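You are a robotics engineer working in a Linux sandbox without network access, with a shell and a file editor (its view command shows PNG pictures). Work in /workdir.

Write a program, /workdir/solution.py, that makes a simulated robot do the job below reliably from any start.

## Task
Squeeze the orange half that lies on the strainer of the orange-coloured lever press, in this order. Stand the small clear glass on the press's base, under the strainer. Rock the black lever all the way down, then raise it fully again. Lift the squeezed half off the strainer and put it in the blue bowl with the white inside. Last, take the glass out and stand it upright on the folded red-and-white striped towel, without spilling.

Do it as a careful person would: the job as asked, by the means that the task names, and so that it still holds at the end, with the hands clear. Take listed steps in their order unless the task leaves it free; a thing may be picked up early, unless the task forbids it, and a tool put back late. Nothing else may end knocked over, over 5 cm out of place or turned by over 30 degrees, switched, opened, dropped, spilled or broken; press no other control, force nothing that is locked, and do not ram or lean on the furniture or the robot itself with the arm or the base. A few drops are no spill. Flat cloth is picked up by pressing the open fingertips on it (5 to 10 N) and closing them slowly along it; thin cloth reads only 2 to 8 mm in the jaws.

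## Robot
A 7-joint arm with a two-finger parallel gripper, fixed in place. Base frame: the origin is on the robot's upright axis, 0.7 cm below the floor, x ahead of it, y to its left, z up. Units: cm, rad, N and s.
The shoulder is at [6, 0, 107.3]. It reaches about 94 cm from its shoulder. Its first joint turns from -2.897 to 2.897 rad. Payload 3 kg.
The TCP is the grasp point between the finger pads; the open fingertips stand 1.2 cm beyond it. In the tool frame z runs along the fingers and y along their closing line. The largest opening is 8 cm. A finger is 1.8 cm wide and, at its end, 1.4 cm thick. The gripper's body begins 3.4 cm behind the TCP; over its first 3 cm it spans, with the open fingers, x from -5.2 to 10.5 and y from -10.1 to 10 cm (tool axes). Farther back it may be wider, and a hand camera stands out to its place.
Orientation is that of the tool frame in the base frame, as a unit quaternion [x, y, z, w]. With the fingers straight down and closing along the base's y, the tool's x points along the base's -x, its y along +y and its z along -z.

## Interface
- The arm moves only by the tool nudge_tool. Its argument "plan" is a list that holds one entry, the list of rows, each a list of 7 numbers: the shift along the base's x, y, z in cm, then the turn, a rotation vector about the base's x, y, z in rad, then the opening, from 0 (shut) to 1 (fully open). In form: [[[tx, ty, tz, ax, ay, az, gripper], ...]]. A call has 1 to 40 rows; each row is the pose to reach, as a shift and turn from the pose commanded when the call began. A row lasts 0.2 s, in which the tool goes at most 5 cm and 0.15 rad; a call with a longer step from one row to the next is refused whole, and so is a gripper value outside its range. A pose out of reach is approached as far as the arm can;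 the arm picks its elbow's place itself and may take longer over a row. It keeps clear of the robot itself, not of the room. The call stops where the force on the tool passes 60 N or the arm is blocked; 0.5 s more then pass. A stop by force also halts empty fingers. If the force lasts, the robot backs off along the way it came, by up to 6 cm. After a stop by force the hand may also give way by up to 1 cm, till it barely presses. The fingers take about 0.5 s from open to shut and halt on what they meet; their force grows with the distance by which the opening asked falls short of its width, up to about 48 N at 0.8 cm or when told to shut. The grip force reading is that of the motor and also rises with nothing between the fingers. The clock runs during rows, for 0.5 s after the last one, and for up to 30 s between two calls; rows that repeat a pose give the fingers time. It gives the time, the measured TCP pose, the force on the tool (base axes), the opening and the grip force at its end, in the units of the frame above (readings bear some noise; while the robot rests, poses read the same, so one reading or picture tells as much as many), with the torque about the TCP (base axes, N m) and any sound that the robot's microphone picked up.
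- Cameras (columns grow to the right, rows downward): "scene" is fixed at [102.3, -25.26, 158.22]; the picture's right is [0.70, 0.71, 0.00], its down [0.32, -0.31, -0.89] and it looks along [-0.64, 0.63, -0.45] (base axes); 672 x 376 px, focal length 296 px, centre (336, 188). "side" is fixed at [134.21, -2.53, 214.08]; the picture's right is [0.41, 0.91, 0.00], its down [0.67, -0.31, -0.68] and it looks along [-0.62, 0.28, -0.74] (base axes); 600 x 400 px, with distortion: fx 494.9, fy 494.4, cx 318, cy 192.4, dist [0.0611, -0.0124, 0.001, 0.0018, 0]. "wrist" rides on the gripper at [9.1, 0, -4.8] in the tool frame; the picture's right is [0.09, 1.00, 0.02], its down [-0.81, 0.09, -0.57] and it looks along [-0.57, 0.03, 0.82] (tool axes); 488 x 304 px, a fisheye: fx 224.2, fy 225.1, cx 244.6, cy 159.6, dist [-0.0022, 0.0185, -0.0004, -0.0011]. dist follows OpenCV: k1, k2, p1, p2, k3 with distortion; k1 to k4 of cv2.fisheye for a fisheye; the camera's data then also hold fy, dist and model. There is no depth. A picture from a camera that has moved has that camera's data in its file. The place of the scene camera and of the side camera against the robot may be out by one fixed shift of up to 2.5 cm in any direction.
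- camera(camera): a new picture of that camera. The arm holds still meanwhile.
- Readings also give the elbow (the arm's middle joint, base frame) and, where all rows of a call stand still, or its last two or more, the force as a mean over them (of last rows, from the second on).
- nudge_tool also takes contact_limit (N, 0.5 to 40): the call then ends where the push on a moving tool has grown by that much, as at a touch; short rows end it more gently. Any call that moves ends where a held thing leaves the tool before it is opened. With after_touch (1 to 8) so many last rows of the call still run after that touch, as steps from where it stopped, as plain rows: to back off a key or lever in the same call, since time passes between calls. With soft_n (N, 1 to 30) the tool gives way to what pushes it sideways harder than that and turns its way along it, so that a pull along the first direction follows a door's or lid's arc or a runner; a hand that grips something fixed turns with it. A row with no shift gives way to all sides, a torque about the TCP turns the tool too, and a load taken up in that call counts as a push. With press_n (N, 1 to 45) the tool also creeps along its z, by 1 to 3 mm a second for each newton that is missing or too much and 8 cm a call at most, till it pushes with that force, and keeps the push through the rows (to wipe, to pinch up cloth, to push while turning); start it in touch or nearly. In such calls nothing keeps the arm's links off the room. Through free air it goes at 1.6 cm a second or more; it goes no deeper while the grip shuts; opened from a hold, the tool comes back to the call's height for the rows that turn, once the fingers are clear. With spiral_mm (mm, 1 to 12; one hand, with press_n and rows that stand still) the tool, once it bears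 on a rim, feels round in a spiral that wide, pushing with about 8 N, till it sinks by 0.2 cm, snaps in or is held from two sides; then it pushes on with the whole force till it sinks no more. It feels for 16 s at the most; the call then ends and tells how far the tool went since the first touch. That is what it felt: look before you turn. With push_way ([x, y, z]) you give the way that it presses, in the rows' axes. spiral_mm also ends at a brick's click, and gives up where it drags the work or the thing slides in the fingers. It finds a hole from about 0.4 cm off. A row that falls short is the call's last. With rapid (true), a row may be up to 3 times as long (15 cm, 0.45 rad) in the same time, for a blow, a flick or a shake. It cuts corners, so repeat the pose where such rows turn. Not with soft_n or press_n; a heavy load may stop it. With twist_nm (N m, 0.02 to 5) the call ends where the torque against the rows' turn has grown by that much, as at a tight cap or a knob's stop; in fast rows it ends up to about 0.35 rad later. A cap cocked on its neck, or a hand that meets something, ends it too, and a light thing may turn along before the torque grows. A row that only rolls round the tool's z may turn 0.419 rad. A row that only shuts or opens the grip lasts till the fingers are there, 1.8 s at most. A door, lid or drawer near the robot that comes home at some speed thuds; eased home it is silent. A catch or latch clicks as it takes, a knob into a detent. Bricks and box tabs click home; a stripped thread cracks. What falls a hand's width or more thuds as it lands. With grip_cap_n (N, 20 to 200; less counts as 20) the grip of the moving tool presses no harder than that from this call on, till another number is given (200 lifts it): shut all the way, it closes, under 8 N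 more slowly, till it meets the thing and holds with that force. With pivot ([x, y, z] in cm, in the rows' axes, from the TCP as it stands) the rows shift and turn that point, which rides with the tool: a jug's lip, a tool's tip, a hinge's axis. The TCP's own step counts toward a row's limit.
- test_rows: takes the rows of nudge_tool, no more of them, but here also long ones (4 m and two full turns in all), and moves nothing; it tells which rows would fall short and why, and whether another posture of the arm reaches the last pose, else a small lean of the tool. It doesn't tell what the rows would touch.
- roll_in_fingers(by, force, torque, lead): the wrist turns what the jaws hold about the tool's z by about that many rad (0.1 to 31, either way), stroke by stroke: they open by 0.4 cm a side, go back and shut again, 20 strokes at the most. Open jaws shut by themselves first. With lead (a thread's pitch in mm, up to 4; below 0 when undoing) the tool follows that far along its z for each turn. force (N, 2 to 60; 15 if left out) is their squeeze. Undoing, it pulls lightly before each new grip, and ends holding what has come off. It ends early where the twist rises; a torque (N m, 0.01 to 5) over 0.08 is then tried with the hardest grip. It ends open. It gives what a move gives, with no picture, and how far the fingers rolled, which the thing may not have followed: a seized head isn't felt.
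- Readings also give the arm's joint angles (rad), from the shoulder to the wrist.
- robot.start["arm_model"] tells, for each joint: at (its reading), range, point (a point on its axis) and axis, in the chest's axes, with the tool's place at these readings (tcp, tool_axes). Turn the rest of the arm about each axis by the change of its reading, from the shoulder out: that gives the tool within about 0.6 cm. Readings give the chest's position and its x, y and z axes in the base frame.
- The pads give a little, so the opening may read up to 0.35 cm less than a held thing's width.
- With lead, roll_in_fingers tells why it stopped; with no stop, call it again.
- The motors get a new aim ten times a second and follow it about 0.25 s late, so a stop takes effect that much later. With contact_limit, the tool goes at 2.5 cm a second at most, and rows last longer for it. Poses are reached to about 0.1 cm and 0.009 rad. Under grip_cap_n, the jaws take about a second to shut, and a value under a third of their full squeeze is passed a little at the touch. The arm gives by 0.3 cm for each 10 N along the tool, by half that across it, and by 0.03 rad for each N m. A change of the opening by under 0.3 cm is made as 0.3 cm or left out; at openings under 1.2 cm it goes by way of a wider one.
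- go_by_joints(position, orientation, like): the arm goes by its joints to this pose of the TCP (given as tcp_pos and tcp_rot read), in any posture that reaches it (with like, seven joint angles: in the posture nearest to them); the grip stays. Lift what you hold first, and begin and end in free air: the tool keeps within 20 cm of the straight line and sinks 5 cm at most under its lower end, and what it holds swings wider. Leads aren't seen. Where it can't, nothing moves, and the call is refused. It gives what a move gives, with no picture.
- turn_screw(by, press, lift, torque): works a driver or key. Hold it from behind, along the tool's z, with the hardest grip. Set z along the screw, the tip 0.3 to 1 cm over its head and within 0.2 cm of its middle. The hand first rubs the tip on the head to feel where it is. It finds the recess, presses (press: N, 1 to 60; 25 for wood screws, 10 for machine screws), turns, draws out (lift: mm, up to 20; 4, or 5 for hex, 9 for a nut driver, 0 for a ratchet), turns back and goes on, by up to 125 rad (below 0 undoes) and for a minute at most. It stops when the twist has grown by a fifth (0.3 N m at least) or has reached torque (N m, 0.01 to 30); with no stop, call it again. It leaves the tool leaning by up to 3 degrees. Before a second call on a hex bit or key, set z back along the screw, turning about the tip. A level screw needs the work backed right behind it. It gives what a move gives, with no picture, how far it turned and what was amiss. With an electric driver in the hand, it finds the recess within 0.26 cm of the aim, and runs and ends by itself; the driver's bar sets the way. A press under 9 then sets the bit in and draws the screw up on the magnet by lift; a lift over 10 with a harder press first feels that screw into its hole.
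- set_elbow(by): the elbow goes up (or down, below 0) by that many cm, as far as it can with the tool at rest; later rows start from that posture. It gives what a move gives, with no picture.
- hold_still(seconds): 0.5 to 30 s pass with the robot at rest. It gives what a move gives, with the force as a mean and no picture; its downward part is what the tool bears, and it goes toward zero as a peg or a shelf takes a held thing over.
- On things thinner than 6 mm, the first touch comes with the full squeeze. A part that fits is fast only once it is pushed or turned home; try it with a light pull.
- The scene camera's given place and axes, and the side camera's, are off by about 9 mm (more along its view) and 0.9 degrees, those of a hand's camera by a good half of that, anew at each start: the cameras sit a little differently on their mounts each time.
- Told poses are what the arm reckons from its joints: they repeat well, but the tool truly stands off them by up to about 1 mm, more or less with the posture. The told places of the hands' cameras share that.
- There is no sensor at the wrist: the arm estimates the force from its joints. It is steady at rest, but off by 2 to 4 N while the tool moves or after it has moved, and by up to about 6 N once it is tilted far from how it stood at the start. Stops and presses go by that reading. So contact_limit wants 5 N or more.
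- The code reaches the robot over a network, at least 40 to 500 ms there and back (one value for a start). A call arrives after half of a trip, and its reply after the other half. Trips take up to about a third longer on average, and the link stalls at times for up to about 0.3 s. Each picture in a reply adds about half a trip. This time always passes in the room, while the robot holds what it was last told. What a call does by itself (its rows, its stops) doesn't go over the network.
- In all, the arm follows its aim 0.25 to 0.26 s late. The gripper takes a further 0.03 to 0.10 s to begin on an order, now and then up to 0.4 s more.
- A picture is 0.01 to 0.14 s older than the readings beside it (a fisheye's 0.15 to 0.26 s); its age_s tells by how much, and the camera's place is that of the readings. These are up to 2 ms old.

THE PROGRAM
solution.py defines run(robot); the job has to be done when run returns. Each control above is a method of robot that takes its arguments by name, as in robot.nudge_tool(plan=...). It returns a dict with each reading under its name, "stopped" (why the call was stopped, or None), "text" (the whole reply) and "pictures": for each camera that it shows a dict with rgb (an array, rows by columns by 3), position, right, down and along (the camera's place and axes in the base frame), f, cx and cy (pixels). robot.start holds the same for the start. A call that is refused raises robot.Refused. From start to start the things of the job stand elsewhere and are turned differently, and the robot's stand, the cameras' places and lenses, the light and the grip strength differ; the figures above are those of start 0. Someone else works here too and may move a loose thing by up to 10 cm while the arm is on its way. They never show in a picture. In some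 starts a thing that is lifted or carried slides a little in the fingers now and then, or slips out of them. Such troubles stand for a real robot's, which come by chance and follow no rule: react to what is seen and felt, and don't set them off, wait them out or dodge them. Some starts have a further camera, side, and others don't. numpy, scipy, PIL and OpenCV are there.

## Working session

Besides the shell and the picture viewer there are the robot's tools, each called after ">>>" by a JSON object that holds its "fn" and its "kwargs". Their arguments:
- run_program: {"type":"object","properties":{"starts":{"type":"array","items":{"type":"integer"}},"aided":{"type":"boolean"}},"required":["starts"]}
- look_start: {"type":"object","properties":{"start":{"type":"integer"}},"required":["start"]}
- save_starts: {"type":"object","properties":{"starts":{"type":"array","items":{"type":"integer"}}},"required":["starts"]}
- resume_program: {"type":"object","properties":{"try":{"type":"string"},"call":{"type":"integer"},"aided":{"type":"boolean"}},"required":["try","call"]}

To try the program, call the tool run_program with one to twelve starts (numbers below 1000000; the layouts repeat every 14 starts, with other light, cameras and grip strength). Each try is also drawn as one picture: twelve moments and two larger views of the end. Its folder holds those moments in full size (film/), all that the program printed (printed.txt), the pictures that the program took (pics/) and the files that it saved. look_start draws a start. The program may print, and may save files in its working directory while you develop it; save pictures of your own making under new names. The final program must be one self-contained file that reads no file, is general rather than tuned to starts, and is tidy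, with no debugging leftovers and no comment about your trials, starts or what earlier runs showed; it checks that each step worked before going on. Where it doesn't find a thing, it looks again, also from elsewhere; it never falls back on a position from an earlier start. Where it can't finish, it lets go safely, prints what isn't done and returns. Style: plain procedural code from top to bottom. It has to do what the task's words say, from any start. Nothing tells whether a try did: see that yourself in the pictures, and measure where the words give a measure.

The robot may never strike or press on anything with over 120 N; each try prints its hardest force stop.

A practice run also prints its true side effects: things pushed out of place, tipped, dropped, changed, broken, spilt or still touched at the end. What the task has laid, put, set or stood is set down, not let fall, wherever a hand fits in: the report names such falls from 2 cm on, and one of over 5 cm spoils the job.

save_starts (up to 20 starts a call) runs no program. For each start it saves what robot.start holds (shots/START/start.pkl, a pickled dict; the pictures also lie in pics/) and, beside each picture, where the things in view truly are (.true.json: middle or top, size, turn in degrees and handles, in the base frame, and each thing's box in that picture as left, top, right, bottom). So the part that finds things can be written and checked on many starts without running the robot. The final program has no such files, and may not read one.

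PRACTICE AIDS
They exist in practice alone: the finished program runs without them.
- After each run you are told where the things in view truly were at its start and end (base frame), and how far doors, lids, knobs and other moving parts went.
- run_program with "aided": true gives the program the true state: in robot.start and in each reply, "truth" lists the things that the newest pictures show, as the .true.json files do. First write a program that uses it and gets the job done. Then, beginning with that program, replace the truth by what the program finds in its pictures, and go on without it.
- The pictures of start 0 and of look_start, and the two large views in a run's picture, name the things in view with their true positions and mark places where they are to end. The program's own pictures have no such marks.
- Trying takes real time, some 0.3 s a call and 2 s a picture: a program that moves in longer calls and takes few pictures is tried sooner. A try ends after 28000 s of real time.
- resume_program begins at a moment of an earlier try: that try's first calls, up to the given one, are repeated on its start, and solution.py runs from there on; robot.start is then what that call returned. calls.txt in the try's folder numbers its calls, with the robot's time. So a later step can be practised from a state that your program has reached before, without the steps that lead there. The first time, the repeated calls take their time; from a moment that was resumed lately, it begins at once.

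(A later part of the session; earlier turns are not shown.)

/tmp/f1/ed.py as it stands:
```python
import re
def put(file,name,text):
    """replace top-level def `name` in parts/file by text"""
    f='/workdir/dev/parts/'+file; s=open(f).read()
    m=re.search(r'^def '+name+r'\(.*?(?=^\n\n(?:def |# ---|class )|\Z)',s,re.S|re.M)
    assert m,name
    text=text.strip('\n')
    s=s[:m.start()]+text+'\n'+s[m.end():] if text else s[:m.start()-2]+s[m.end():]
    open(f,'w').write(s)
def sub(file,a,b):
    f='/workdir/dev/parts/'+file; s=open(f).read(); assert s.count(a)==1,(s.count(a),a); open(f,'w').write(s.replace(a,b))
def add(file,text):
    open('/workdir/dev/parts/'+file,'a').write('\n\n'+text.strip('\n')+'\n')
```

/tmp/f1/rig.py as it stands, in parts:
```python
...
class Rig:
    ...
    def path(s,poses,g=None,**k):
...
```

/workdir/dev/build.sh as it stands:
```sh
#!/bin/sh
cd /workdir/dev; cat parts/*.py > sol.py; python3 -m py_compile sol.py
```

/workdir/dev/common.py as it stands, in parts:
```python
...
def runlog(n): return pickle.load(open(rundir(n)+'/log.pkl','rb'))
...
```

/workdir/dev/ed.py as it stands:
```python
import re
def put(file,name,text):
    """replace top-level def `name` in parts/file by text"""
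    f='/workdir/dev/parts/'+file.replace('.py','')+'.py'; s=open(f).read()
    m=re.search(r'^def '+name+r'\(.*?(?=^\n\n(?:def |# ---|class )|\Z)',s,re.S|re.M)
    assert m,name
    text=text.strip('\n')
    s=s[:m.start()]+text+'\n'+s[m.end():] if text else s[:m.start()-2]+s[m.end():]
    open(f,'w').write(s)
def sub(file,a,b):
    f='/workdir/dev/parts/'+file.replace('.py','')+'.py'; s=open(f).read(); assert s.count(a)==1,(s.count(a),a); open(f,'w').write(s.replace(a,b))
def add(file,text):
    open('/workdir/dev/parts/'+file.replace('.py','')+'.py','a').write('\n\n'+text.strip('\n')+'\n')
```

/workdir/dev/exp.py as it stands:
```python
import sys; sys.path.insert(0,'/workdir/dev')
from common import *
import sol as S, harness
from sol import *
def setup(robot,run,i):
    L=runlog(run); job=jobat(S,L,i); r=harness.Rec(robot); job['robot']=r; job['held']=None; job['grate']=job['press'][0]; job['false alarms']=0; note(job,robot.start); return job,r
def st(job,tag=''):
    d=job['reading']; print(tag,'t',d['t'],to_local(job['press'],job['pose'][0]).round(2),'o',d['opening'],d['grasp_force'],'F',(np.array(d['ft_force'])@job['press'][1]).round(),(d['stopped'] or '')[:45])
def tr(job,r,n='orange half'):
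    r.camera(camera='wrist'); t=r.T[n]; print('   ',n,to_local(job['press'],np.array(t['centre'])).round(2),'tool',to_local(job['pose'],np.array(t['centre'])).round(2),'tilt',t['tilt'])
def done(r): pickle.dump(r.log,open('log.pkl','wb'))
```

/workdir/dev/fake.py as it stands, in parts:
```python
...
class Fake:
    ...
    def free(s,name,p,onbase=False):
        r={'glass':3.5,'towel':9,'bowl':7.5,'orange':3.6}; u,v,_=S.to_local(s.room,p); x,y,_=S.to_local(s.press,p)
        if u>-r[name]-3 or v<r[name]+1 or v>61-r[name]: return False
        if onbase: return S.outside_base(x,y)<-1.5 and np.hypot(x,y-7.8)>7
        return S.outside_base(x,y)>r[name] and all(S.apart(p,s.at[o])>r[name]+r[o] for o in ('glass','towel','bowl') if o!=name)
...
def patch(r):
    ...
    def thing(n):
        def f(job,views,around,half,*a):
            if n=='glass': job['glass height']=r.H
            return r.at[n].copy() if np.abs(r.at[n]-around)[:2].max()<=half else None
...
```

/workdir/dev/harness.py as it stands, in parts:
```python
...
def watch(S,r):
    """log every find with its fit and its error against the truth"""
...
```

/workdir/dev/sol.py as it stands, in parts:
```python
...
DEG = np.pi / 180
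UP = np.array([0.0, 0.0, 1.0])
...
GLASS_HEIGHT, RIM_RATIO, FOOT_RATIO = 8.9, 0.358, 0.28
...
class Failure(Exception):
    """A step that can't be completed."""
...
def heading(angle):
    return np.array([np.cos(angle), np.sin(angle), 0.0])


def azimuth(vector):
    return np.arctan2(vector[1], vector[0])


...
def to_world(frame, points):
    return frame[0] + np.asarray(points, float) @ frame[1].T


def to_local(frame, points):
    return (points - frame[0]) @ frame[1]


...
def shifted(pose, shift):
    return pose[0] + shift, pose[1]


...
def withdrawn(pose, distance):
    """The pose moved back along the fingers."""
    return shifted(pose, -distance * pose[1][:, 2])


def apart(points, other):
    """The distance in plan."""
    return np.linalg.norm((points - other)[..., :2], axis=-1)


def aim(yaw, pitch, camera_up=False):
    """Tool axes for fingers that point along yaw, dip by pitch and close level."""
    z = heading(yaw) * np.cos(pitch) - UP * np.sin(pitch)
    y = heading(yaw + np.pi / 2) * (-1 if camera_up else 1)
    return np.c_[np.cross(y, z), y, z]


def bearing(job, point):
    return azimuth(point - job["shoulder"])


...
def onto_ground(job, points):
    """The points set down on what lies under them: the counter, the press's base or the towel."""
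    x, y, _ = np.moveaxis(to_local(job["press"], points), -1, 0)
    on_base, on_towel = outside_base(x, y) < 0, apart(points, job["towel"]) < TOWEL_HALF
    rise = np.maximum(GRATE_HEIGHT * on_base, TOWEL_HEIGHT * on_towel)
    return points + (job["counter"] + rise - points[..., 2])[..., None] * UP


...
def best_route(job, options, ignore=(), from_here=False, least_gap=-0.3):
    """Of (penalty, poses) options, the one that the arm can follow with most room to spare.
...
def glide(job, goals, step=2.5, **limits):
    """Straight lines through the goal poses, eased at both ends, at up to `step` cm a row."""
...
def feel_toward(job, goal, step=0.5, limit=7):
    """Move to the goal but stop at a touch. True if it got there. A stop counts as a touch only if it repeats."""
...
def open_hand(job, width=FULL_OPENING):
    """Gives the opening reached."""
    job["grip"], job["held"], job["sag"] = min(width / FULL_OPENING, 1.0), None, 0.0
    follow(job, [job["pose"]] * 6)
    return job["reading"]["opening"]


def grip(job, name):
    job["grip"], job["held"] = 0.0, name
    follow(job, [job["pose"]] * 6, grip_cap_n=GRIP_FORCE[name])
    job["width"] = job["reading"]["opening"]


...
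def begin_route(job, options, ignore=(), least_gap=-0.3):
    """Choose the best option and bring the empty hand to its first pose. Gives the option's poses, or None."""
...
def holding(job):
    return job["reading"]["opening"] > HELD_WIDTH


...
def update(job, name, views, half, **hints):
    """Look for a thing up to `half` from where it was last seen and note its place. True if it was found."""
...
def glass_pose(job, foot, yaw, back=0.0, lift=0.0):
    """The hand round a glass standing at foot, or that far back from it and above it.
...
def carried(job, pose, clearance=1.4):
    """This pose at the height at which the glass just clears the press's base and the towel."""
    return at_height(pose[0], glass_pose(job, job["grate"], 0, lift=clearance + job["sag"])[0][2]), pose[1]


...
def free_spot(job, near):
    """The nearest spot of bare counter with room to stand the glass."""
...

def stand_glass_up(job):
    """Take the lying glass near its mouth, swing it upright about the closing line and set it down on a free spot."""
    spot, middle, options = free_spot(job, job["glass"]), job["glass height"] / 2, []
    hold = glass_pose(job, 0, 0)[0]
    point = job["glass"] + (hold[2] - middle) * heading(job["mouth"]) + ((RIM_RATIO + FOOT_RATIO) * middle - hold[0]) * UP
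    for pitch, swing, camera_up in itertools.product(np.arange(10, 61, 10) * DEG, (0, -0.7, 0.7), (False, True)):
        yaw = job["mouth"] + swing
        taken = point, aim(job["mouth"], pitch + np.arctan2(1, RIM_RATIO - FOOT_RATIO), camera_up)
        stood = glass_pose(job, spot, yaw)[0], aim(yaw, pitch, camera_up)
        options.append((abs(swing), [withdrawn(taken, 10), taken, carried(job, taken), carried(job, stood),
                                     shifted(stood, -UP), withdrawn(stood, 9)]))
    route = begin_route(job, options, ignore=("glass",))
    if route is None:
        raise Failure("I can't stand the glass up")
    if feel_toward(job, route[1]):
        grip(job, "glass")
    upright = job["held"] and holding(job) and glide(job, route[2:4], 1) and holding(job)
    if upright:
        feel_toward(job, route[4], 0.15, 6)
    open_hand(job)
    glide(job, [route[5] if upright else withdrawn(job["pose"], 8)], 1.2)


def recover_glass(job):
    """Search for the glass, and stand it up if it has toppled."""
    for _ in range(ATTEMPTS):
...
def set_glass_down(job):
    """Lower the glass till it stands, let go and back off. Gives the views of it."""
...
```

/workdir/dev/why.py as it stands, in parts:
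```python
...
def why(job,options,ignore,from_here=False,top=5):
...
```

```bash
cd /workdir/dev && python3 - <<'E'
from ed import *
put('g_task','stand_glass_up','''
def stand_glass_up(job):
    """Take the lying glass near its mouth, swing it upright about the closing line and set it down on a free spot."""
    spot, half, options = free_spot(job, job["glass"]), job["glass height"] / 2, []
    beyond_axis, _, height = glass_pose(job, 0, 0)[0]
    middle = job["glass"] + (RIM_RATIO + FOOT_RATIO) * half * UP
    point = middle + (height - half) * heading(job["mouth"]) - beyond_axis * UP
    for pitch, swing, camera_up in itertools.product(np.arange(10, 61, 10) * DEG, (0, -0.7, 0.7), (False, True)):
        yaw = job["mouth"] + swing
        taken = point, aim(job["mouth"], pitch + np.arctan2(1, RIM_RATIO - FOOT_RATIO), camera_up)
        stood = glass_pose(job, spot, yaw)[0], aim(yaw, pitch, camera_up)
        options.append((abs(swing), [withdrawn(taken, 10), taken, carried(job, taken), carried(job, stood),
                                     shifted(stood, -UP), withdrawn(stood, 9)]))
    route = begin_route(job, options, ignore=("glass",))
    if route is None:
        raise Failure("I can't stand the glass up")
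    _, taken, lifted, swung, down, away = route
    if feel_toward(job, taken):
        grip(job, "glass")
    upright = job["held"] and holding(job) and glide(job, [lifted, swung], 1) and holding(job)
    if upright:
        feel_toward(job, down, 0.15, 6)
    open_hand(job)
    glide(job, [away if upright else withdrawn(job["pose"], 8)], 1.2)
''')
s=open('fake.py').read()
s=s.replace("def f(job,views,around,half,*a):\n            if n=='glass': job['glass height']=r.H","def f(job,views,around,half,*a,**k):\n            if n=='glass': job['glass height']=r.H; job['mouth']=None")
open('fake.py','w').write(s)
E
./build.sh; awk 'length>120{print FILENAME": "FNR": "length}' sol.py; cat > t64.py <<'E'
from fake import *
class Got(Exception): pass
ok=0;N=0
for n in range(int(sys.argv[1]),int(sys.argv[2])):
    r=Fake(n,'none'); job=r.job; job.update(press=r.press,room=r.room,counter=r.counter,sag=0,grate=r.press[0],**r.at); job['glass height']=r.H
    tgt=S.to_world(r.press,[-8,-9,-2])
    for _ in range(999):
        p=r.at['glass']+r.rng.uniform()*(tgt-r.at['glass'])+[*r.rng.normal(0,3,2),0]
        if r.free('glass',p) or r.free('glass',p,True): break
    job['glass']=S.onto_ground(job,p); job['mouth']=r.rng.uniform(-np.pi,np.pi); res=[]
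    def br(job,options,ignore=()):
        c=S.best_route(job,options,ignore) or S.best_route(job,options,ignore,least_gap=-1.2); res[:]=[c,options]; raise Got
    S.begin_route=br
    try: S.stand_glass_up(job)
    except Got: pass
    N+=1; ok+=res[0] is not None
    if res[0] is None: print(n,'L',n%14,S.to_local(r.press,job['glass']).round(),'dist',round(S.apart(p,job['shoulder'])),'mouth rel',round(np.degrees(S.azimuth(S.heading(job['mouth']-S.bearing(job,p)))))); why(job,res[1],('glass',),False,top=1)
print(ok,N)
E
export OMP_NUM_THREADS=1 OPENBLAS_NUM_THREADS=1; python t64.py 0 84 | cut -c1-200
```

```text
14 L 0 [-13.  -6.  -2.] dist 65 mouth rel 39
  opt 1 at 0.5 miss 0.0 (-2.3, 'strainer', 24) [ 1.86  0.97 -1.28  1.46  0.85  1.44  2.05] way True (0.8, 'strainer', 19)
  now [ 1.29 -0.39  0.09  1.4   0.04  2.14  1.39] (-5.1, 'door ajar', 24)
15 L 1 [-17.   0.  -2.] dist 78 mouth rel -39
  opt 1 at 0 miss 0.258 (-0.6, 'strainer', 24) [ 0.34  1.14  0.06  0.47 -0.    1.69 -2.5 ] way True (-2.5, 'glass', 32)
  now [ 0.45 -0.46  0.03  1.4   0.02  2.21  0.49] (8.3, 'trunk', 0)
16 L 2 [-32.  -7.  -2.] dist 65 mouth rel 172
  opt 32 at 2.22 miss 0.016 (7.8, 'towel', 32) [-1.58  0.31  0.89  2.18 -1.2   0.26 -1.87] way True (6.5, 'glass', 31)
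  now [-1.35 -0.42 -0.12  1.47 -0.06  2.09 -1.48] (8.7, 'trunk', 0)
22 L 8 [-7. -6.  0.] dist 45 mouth rel 48
  opt 32 at 2.89 miss 0.0 (-1.5, 'strainer', 11) [ 0.68 -0.41  0.86  2.62  0.59  0.5  -0.52] way True (3.6, 'lever', 3)
  now [ 0.58 -0.49  0.2   1.48  0.11  2.15  0.81] (5.5, 'mast head', 5)
24 L 10 [-17. -15.  -2.] dist 56 mouth rel 161
  opt 32 at 2.33 miss 0.019 (7.3, 'base', 31) [-0.33 -0.08 -0.14  2.46 -0.52  0.33 -2.11] way True (6.4, 'glass', 31)
  now [-0.67 -0.47 -0.16  1.46 -0.09  2.15 -0.87] (8.2, 'trunk', 0)
29 L 1 [-13.  -2.  -2.] dist 74 mouth rel -59
  opt 1 at 0.5 miss 0.0 (-2.9, 'strainer', 24) [ 0.48  0.84 -0.3   1.02  0.3   1.37 -2.28] way True (-0.1, 'strainer', 33)
  now [-0.19 -0.41 -0.08  1.29 -0.04  2.27 -0.29] (8.7, 'trunk', 0)
36 L 8 [-14.   1.  -2.] dist 54 mouth rel -70
  opt 1 at 0.5 miss 0.0 (-2.2, 'strainer', 24) [ 2.15  0.18 -0.82  2.09  0.26  0.99 -2.17] way True (-0.2, 'plunger', 26)
  now [ 0.71 -0.48  0.16  1.47  0.09  2.14  0.9 ] (5.4, 'mast head', 5)
43 L 1 [-17.  -2.  -2.] dist 76 mouth rel 98
  opt 27 at 5.0 miss 0.0 (-3.1, 'plunger', 26) [0.08 0.47 0.17 1.6  0.73 0.94 1.54] way True (5.0, 'towel', 28)
  now [-0.39 -0.33 -0.05  1.38 -0.02  2.09 -0.45] (9.4, 'trunk', 0)
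47 L 5 [-14. -12.  -2.] dist 60 mouth rel -78
  opt 1 at 0.25 miss 0.0 (-1.6, 'strainer', 28) [-1.67  0.64  1.25  1.85 -0.56  1.15 -1.49] way True (0.6, 'strainer', 28)
  now [-0.85 -0.3  -0.04  1.37 -0.01  2.07 -0.89] (9.6, 'trunk', 0)
50 L 8 [-4. -6.  0.] dist 44 mouth rel 128
  opt 34 at 3.0 miss 0.0 (-1.9, 'strainer', 19) [ 1.84  0.2  -0.45  1.93  0.22  1.55 -2.93] way True (4.1, 'mast', 7)
  now [ 0.76 -0.47  0.13  1.47  0.07  2.14  0.92] (5.8, 'mast head', 5)
56 L 0 [-15.  -7.  -2.] dist 63 mouth rel -18
  opt 1 at 2.0 miss 0.0 (-2.4, 'strainer', 28) [ 0.04  0.94  1.34  1.52 -0.85  1.49 -2.38] way True (0.6, 'strainer', 28)
  now [ 0.81 -0.36  0.09  1.23  0.04  2.26  0.92] (7.4, 'mast head', 5)
57 L 1 [-14.  -3.  -2.] dist 74 mouth rel -48
  opt 1 at 0.5 miss 0.0 (-2.4, 'strainer', 24) [ 0.47  0.9  -0.26  0.91  0.27  1.43 -2.45] way True (0.5, 'plunger', 26)
  now [-0.03 -0.49 -0.16  1.42 -0.09  2.2  -0.22] (8.1, 'trunk', 0)
64 L 8 [-16.   5.  -2.] dist 59 mouth rel 92
  opt 28 at 5.0 miss 0.0 (-2.9, 'lever', 4) [ 1.46  0.76 -0.39  1.03  0.63  2.01 -2.58] way True (-2.0, 'mast', 1)
  now [ 1.16 -0.38  0.01  1.31  0.    2.21  1.16] (5.4, 'mast head', 6)
71 L 1 [-12.  -4.  -2.] dist 72 mouth rel -13
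  opt 3 at 1.67 miss 0.0 (-2.2, 'strainer', 24) [ 0.49  0.8  -0.22  1.07  0.18  1.38 -3.  ] way True (0.7, 'strainer', 19)
  now [ 0.45 -0.46  0.03  1.4   0.02  2.21  0.49] (8.3, 'trunk', 0)
73 L 3 [ -7. -12.   0.] dist 53 mouth rel 43
  opt 1 at 0.75 miss 0.0 (-1.4, 'strainer', 24) [ 1.96  0.7  -1.41  2.04  0.69  1.16  1.97] way True (1.7, 'strainer', 33)
  now [ 0.82 -0.29  0.08  1.36  0.03  2.08  0.91] (9.6, 'trunk', 0)
75 L 5 [-13.  -9.  -2.] dist 63 mouth rel -174
  opt 27 at 5.0 miss 0.204 (-4.4, 'plunger', 8) [ 2.32 -1.15 -2.72  0.47  0.01  2.22  0.65] way True (5.6, 'counter', 28)
  now [-0.28 -0.42 -0.15  1.47 -0.07  2.09 -0.44] (8.7, 'trunk', 0)
76 L 6 [ -7. -15.   0.] dist 47 mouth rel -4
  opt 3 at 0.5 miss 0.0 (-2.5, 'strainer', 28) [ 1.69 -0.12 -1.21  2.24 -0.12  1.05 -2.98] way True (1.2, 'lever', 9)
  now [ 0.33 -0.37  0.02  1.21  0.01  2.31  0.35] (9.0, 'trunk', 0)
67 84
```

```bash
cd /workdir/dev && python3 - <<'E'
from ed import *
sub('g_task','''    for pitch, swing, camera_up in itertools.product(np.arange(10, 61, 10) * DEG, (0, -0.7, 0.7), (False, True)):
''','''    for pitch, swing, camera_up in itertools.product(np.arange(4, 65, 10) * DEG, np.linspace(-2, 2, 7), (False, True)):
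''')
sub('g_task','withdrawn(stood, 9)]','withdrawn(stood, 7)]')
sub('g_task','[withdrawn(taken, 10), taken','[withdrawn(taken, 8), taken')
E
./build.sh; awk 'length>120{print FILENAME": "FNR": "length}' sol.py; export OMP_NUM_THREADS=1 OPENBLAS_NUM_THREADS=1; python t64.py 0 84 | grep -v "  now" | cut -c1-70; cat > ../solution.py <<'E'
import sys; sys.path.insert(0,'/workdir/dev')
from exp import *
def run(robot):
    job,r=setup(robot,'29.9890',44); job.update({'sag':0,'bulge':UP,'grip':0.0,'held':'glass','width':5.8,'least slant':11.5*DEG})
    harness.watch(S,r)
    try:
        S.set_glass_down(job); tr(job,r,'juice glass')
        for step in (S.stand_glass_under_strainer,S.rock_lever,S.put_orange_in_bowl,S.stand_glass_on_towel):
            job['false alarms']=0
            print(step.__name__,any(step(job) for _ in range(4)))
    finally: done(r)
E
```

```text
14 L 0 [-13.  -6.  -2.] dist 65 mouth rel 39
  opt 7 at 0.67 miss 0.0 (-1.7, 'strainer', 24) [ 1.88  0.89 -1.21  1.
15 L 1 [-17.   0.  -2.] dist 78 mouth rel -39
  opt 7 at 2.0 miss 0.056 (0.7, 'strainer', 19) [ 0.4   1.12 -0.07  0.
29 L 1 [-13.  -2.  -2.] dist 74 mouth rel -59
  opt 7 at 1.67 miss 0.0 (-1.8, 'strainer', 24) [ 0.53  0.77 -0.31  1.
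36 L 8 [-14.   1.  -2.] dist 54 mouth rel -70
  opt 9 at 1.33 miss 0.0 (-1.2, 'strainer', 24) [ 2.18  0.19 -0.8   2.
56 L 0 [-15.  -7.  -2.] dist 63 mouth rel -18
  opt 17 at 2.0 miss 0.0 (-2.6, 'strainer', 28) [ 0.7   0.5   0.32  1.
57 L 1 [-14.  -3.  -2.] dist 74 mouth rel -48
  opt 7 at 1.67 miss 0.0 (-1.5, 'strainer', 24) [ 0.53  0.79 -0.27  1.
71 L 1 [-12.  -4.  -2.] dist 72 mouth rel -13
  opt 17 at 2.0 miss 0.0 (-2.1, 'strainer', 19) [ 0.43  0.89 -0.14  0.
76 L 6 [ -7. -15.   0.] dist 47 mouth rel -4
  opt 5 at 0.67 miss 0.0 (-1.8, 'strainer', 28) [ 1.82 -0.32 -1.33  2.
76 84
```

>>> {"fn": "resume_program", "kwargs": {"try": "028_start9890", "call": 79, "aided": true}}

```text
start 9890: the program crashed; ended at 418 s after 147 calls; force stops 0; side effects: juice glass tipped; picture: runs/039_start9890/film.png
truly, at the start (base frame, cm): juice glass middle [30.7, 23.4, 96.0], turned -166.0 degrees; citrus press stand top [61.4, 30.1, 93.8], turned -31.0 degrees; citrus press lever middle [62.0, 31.0, 124.5], turned to -62.0 degrees (shut -62.0, open 0.0); orange half middle [61.6, 30.3, 108.7], turned 59.0 degrees; cereal bowl middle [80.4, 14.7, 94.8], turned -50.0 degrees; folded tea towel middle [44.5, 58.1, 92.6], turned -179.0 degrees
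truly, at the end (base frame, cm): juice glass middle [69.3, 18.5, 94.5], turned -120.0 degrees; citrus press stand top [61.4, 30.1, 93.8], turned -31.0 degrees; citrus press lever middle [62.0, 31.1, 124.5], turned to -62.0 degrees (shut -62.0, open 0.0); orange half middle [80.5, 14.5, 94.1], turned 32.0 degrees; cereal bowl middle [80.7, 14.6, 94.8], turned -49.0 degrees; folded tea towel middle [44.5, 58.1, 92.6], turned -179.0 degrees; citrus press middle [58.5, 25.2, 103.2], turned -31.0 degrees; flatware drawer middle [71.7, 13.2, 74.6], slid to 0.0 (shut 0.0, open 44.0); dishwasher start button middle [26.6, 20.9, 81.4], slid to -0.0 (shut 0.0, open 0.3)
truly, parts that move: citrus press lever turns from -62 (shut) to 0 (open) degrees: -62 at the start, -62 to -0 on the way, -62 at the end; dishwasher start button slides from 0 (shut) to 3 (open) mm: -0 at the start, -0 to -0 on the way, -0 at the end; dishwasher cycle button slides from 0 (shut) to 3 (open) mm: -0 at the start, -0 to -0 on the way, -0 at the end; flatware drawer slides from 0 (shut) to 440 (open) mm: 0 at the start, 0 to 0 on the way, 0 at the end
The glass slipped out of the fingers.
The glass has toppled; whatever it held is spilt.
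    juice glass [-25.91 -18.75   2.21] tool [-8.69  2.13 21.29] tilt 0
stand_glass_under_strainer True
rock_lever True
put_orange_in_bowl True
The glass has toppled; whatever it held is spilt.
Traceback (most recent call last):
  File "solution.py", line 10, in run
    print(step.__name__,any(step(job) for _ in range(4)))
                        ~~~^^^^^^^^^^^^^^^^^^^^^^^^^^^^^
  File "solution.py", line 10, in <genexpr>
    print(step.__name__,any(step(job) for _ in range(4)))
                            ~~~~^^^^^
  File "/workdir/dev/sol.py", line 1179, in stand_glass_on_towel
    if not pick_up_glass(job, ways_to_towel):
           ~~~~~~~~~~~~~^^^^^^^^^^^^^^^^^^^^
  File "/workdir/dev/sol.py", line 1147, in pick_up_glass
    leave_glass(job, [glass_pose(job, job["glass"], yaw, *step) for step in APPROACH[min(number, 2)::-1]])
    ~~~~~~~~~~~^^^^^^^^^^^^^^^^^^^^^^^^^^^^^^^^^^^^^^^^^^^^^^^^^^^^^^^^^^^^^^^^^^^^^^^^^^^^^^^^^^^^^^^^^^^
  File "/workdir/dev/sol.py", line 1117, in leave_glass
    recover_glass(job)
    ~~~~~~~~~~~~~^^^^^
  File "/workdir/dev/sol.py", line 1106, in recover_glass
    stand_glass_up(job)
    ~~~~~~~~~~~~~~^^^^^
  File "/workdir/dev/sol.py", line 1088, in stand_glass_up
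    raise Failure("I can't stand the glass up")
sol.Failure: I can't stand the glass up
```

```bash
cd /workdir/dev; python show.py 39.9890 20 36 | cut -c1-150; echo; python show.py 39.9890 112 142 | cut -c1-170; python - <<'E'
from common import *
import sol as S
L=runlog('39.9890')
for i,(n,k,d) in enumerate(L):
    if i>112:
        for f in d.get('finds',[]): print(i,f[0],f[1],f[3],None if f[4] is None else S.to_local(d['job']['press'],f[4]).round(1))
E
```

```text
20 leave_gla:1117>recover_g:1106 go p [-37.4 -11.5  12.4] yp -131 51 F [-2  0  0] o 7.96 
21 leave_gla:1117>recover_g:1106 go p [-28.   -9.5   6.4] yp -169 41 F [0 0 0] o 7.96 
22 leave_gla:1117>recover_g:1106 nu p [-28.   -9.5   6.4] yp -169 41 F [0 0 0] o 7.96 
23 leave_gla:1117>recover_g:1106 nu p [-26.7 -15.5   1.1] yp -169 40 F [ 0 -1  1] o 7.96 
24 leave_gla:1117>recover_g:1106 nu p [-26.6 -15.4   1.1] yp -169 40 F [ 0 -1  1] o 6.07 
25 leave_gla:1117>recover_g:1106 nu p [-25.6 -18.5   8.6] yp 88 54 F [-1  1 -3] o 6.07 
26 leave_gla:1117>recover_g:1106 nu p [-25.7 -18.4   5.6] yp 88 54 F [ 0 -1  1] o 6.07 in row 22: TOUCH
27 leave_gla:1117>recover_g:1106 nu p [-25.7 -18.4   5.6] yp 88 54 F [ 0 -1  0] o 6.07 in row 3: TOUCH
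28 leave_gla:1117>recover_g:1106 nu p [-25.7 -18.4   5.6] yp 88 54 F [ 0 -1  0] o 7.97 
29 leave_gla:1117>recover_g:1106 nu p [-21.5 -18.7  10.9] yp 88 54 F [-2  1 -3] o 7.97 
30 leave_gla:1117>recover_g:1102 go p [-24.8 -15.7  19. ] yp 54 71 F [ 0 -1  0] o 7.97 
31 leave_gla:1117>recover_g:1102 go p [-25.6 -21.   20.7] yp 58 80 F [ 0  1 -1] o 7.97 
32 leave_gla:1117>recover_g:1102 go p [-25.4 -26.5  21.9] yp 11 90 F [ 1  0 -1] o 7.97 
33 leave_gla:1117>recover_g:1102 nu p [-25.4 -26.4  21.9] yp -124 90 F [1 0 1] o 7.97 
34 leave_gla:1117>recover_g:1102 cam wrist  juice [-25.9 -18.7   2.2]t0 orange[ 0.1  0.2 14.9]t0
35 leave_gla:1117>recover_g:1102 go p [-32.1 -27.7  22.7] yp -46 85 F [1 0 0] o 7.97 
36 leave_gla:1117>recover_g:1102 nu p [-32.1 -27.7  22.7] yp -46 85 F [1 0 1] o 7.97 

112 deliver:993>carry:430 nu p [  0.  -10.6   9.5] yp 0 45 F [-3  1  3] o 6.7 
113 deliver:993>carry:430 nu p [21.2 -8.9  9. ] yp -27 64 F [-2  1  0] o 6.66 
114 deliver:993>carry:430 nu p [24.1 -3.5  9. ] yp -28 64 F [ 0 -1  0] o 6.66 
115 deliver:993>stayed:935 cam wrist  juice [12.7 -6.   0.7]t86 orange[24.1 -3.   9.2]t12
116 deliver:993>carry:430 nu p [24.1 -3.5  9.5] yp -28 64 F [-1  1 -3] o 6.66 
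117 deliver:993>carry:430 nu p [21.8 -8.8  8.9] yp -29 64 F [-1  2 -1] o 6.66 
118 deliver:993>carry:430 nu p [24.7 -3.4  9.1] yp -27 64 F [ 0  0 -1] o 6.66 
119 deliver:993>stayed:935 cam wrist  juice [12.7 -6.   0.7]t86 orange[24.7 -2.8  9.3]t11
120 lay_orang:1361>feel_towa:354 nu p [24.6 -3.4  1.7] yp -28 64 F [-1  2  1] o 6.66 
121 lay_orang:1363>open_hand:365 nu p [24.6 -3.4  1.7] yp -28 64 F [-1  1  1] o 7.16 
122 lay_orang:1366>glide:347 nu p [24.7 -3.5  3.7] yp -28 64 F [-1  1 -1] o 7.16 
123 lay_orang:1367>open_hand:365 nu p [24.7 -3.5  3.7] yp -28 64 F [-1  1  0] o 7.96 
124 lay_orang:1368>glide:347 nu p [21.8 -8.7 15. ] yp -28 64 F [0 1 0] o 7.96 
125 lay_orang:1370>look:522 cam wrist  juice [12.7 -6.   0.7]t86 orange[24.4 -3.7  0.3]t0
126 pick_up_g:1126>begin_rou:403 go p [ 15.8 -11.7  11.5] yp -76 67 F [-1  0  1] o 7.96 
127 pick_up_g:1126>begin_rou:403 go p [ 10.5 -15.5   9.4] yp -95 54 F [-1  1  1] o 7.96 
128 pick_up_g:1126>begin_rou:403 go p [ -4.9 -16.4  21.7] yp -97 11 F [-1  1  3] o 7.96 
129 pick_up_g:1126>begin_rou:403 go p [-10.7  -6.   19.1] yp -61 10 F [-1  1  3] o 7.96 
130 pick_up_g:1126>begin_rou:403 nu p [-10.7  -6.   19.2] yp -61 10 F [-2  0  3] o 7.96 
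131 pick_up_g:1134>feel_towa:354 nu p [-10.7  -6.   19.2] yp -61 10 F [-2  1  3] o 7.96 
132 pick_up_g:1136>look:522 cam wrist  juice [12.7 -6.   0.7]t86 orange[24.4 -3.7  0.3]t0
133 pick_up_g:1147>leave_gla:1114 nu p [-10.7  -6.   19.2] yp -61 10 F [-2  2  2] o 7.96 
134 pick_up_g:1147>leave_gla:1115 cam wrist  juice [12.7 -6.   0.7]t86 orange[24.4 -3.7  0.3]t0
135 pick_up_g:1147>leave_gla:1117 go p [ -4.9 -10.6  23. ] yp -75 38 F [-3  2  2] o 7.96 
136 pick_up_g:1147>leave_gla:1117 go p [ -4.4 -11.8  19.5] yp -30 76 F [0 1 2] o 7.96 
137 pick_up_g:1147>leave_gla:1117 nu p [ -4.5 -11.8  19.4] yp -32 76 F [-1 -1  0] o 7.96 
138 pick_up_g:1147>leave_gla:1117 cam wrist  juice [12.7 -6.   0.7]t86 orange[24.4 -3.7  0.3]t0
139 pick_up_g:1147>leave_gla:1117 go p [-10.2  -3.1  27.5] yp -19 63 F [-1  1  0] o 7.96 
140 pick_up_g:1147>leave_gla:1117 go p [-8.7 -6.4 22.7] yp -64 85 F [1 2 1] o 7.96 
141 pick_up_g:1147>leave_gla:1117 nu p [-8.7 -6.3 22.7] yp -69 85 F [0 0 1] o 7.96 
142 pick_up_g:1147>leave_gla:1117 cam wrist  juice [12.7 -6.   0.7]t86 orange[24.4 -3.7  0.3]t0
115 find_bowl 1 0.1891310253972515 [24.7 -3.4 -2. ]
119 find_bowl 1 0.1891310253972515 [24.7 -3.4 -2. ]
125 find_orange 1 0.37470521255431033 [24.7 -3.4 -2. ]
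132 find_glass 1 None None
147 find_glass 3 0.5823969267433 [13.3 -5.8 -2. ]
```

```bash
cd /workdir; ls dev; ls; cat solution.py
```

```text
__pycache__
b_sol.pkl
b_va.pkl
b_vb.pkl
build.sh
common.py
e1.py
e10.py
e11.py
e12.py
e2.py
e3.py
e4.py
e5.py
e6.py
e7.py
e8.py
e9.py
ed.py
exp.py
fake.py
gl.py
harness.py
held.pkl
kin.py
lay.pkl
lay.py
m_scene0.png
m_scene1.png
m_side0.png
m_side1.png
m_wrist0.png
m_wrist1.png
noop.py
o1.txt
o2.txt
parts
parts_v1
parts_v2
parts_v3
parts_v4
parts_v5
parts_v6_debug
parts_v7
pics.py
rep.py
rig.py
rooms.pkl
show.py
sol.py
sol_old.py
t1.py
t10.py
t11.py
t12.py
t13.py
t14.py
t15.py
t16.py
t17.py
t18.py
t19.py
t2.py
t20.py
t21.py
t22.py
t23.py
t24.py
t25.py
t26.py
t27.py
t28.py
t29.py
t3.py
t30.py
t31.py
t32.py
t33.py
t34.py
t35.py
t36.py
t37.py
t38.py
t39.py
t4.py
t40.py
t41.py
t42.py
t43.py
t44.py
t45.py
t46.py
t47.py
t48.py
t49.py
t5.py
t50.py
t6.py
t60.py
t61.py
t62.py
t63.py
t64.py
t7.py
t8.py
t9.py
va.py
vb.py
why.py
wrap.py
z.png
z2.png
dev
pics
runs
shots
solution.py
start0
import sys; sys.path.insert(0,'/workdir/dev')
from exp import *
def run(robot):
    job,r=setup(robot,'29.9890',44); job.update({'sag':0,'bulge':UP,'grip':0.0,'held':'glass','width':5.8,'least slant':11.5*DEG})
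    harness.watch(S,r)
    try:
        S.set_glass_down(job); tr(job,r,'juice glass')
        for step in (S.stand_glass_under_strainer,S.rock_lever,S.put_orange_in_bowl,S.stand_glass_on_towel):
            job['false alarms']=0
            print(step.__name__,any(step(job) for _ in range(4)))
    finally: done(r)
```

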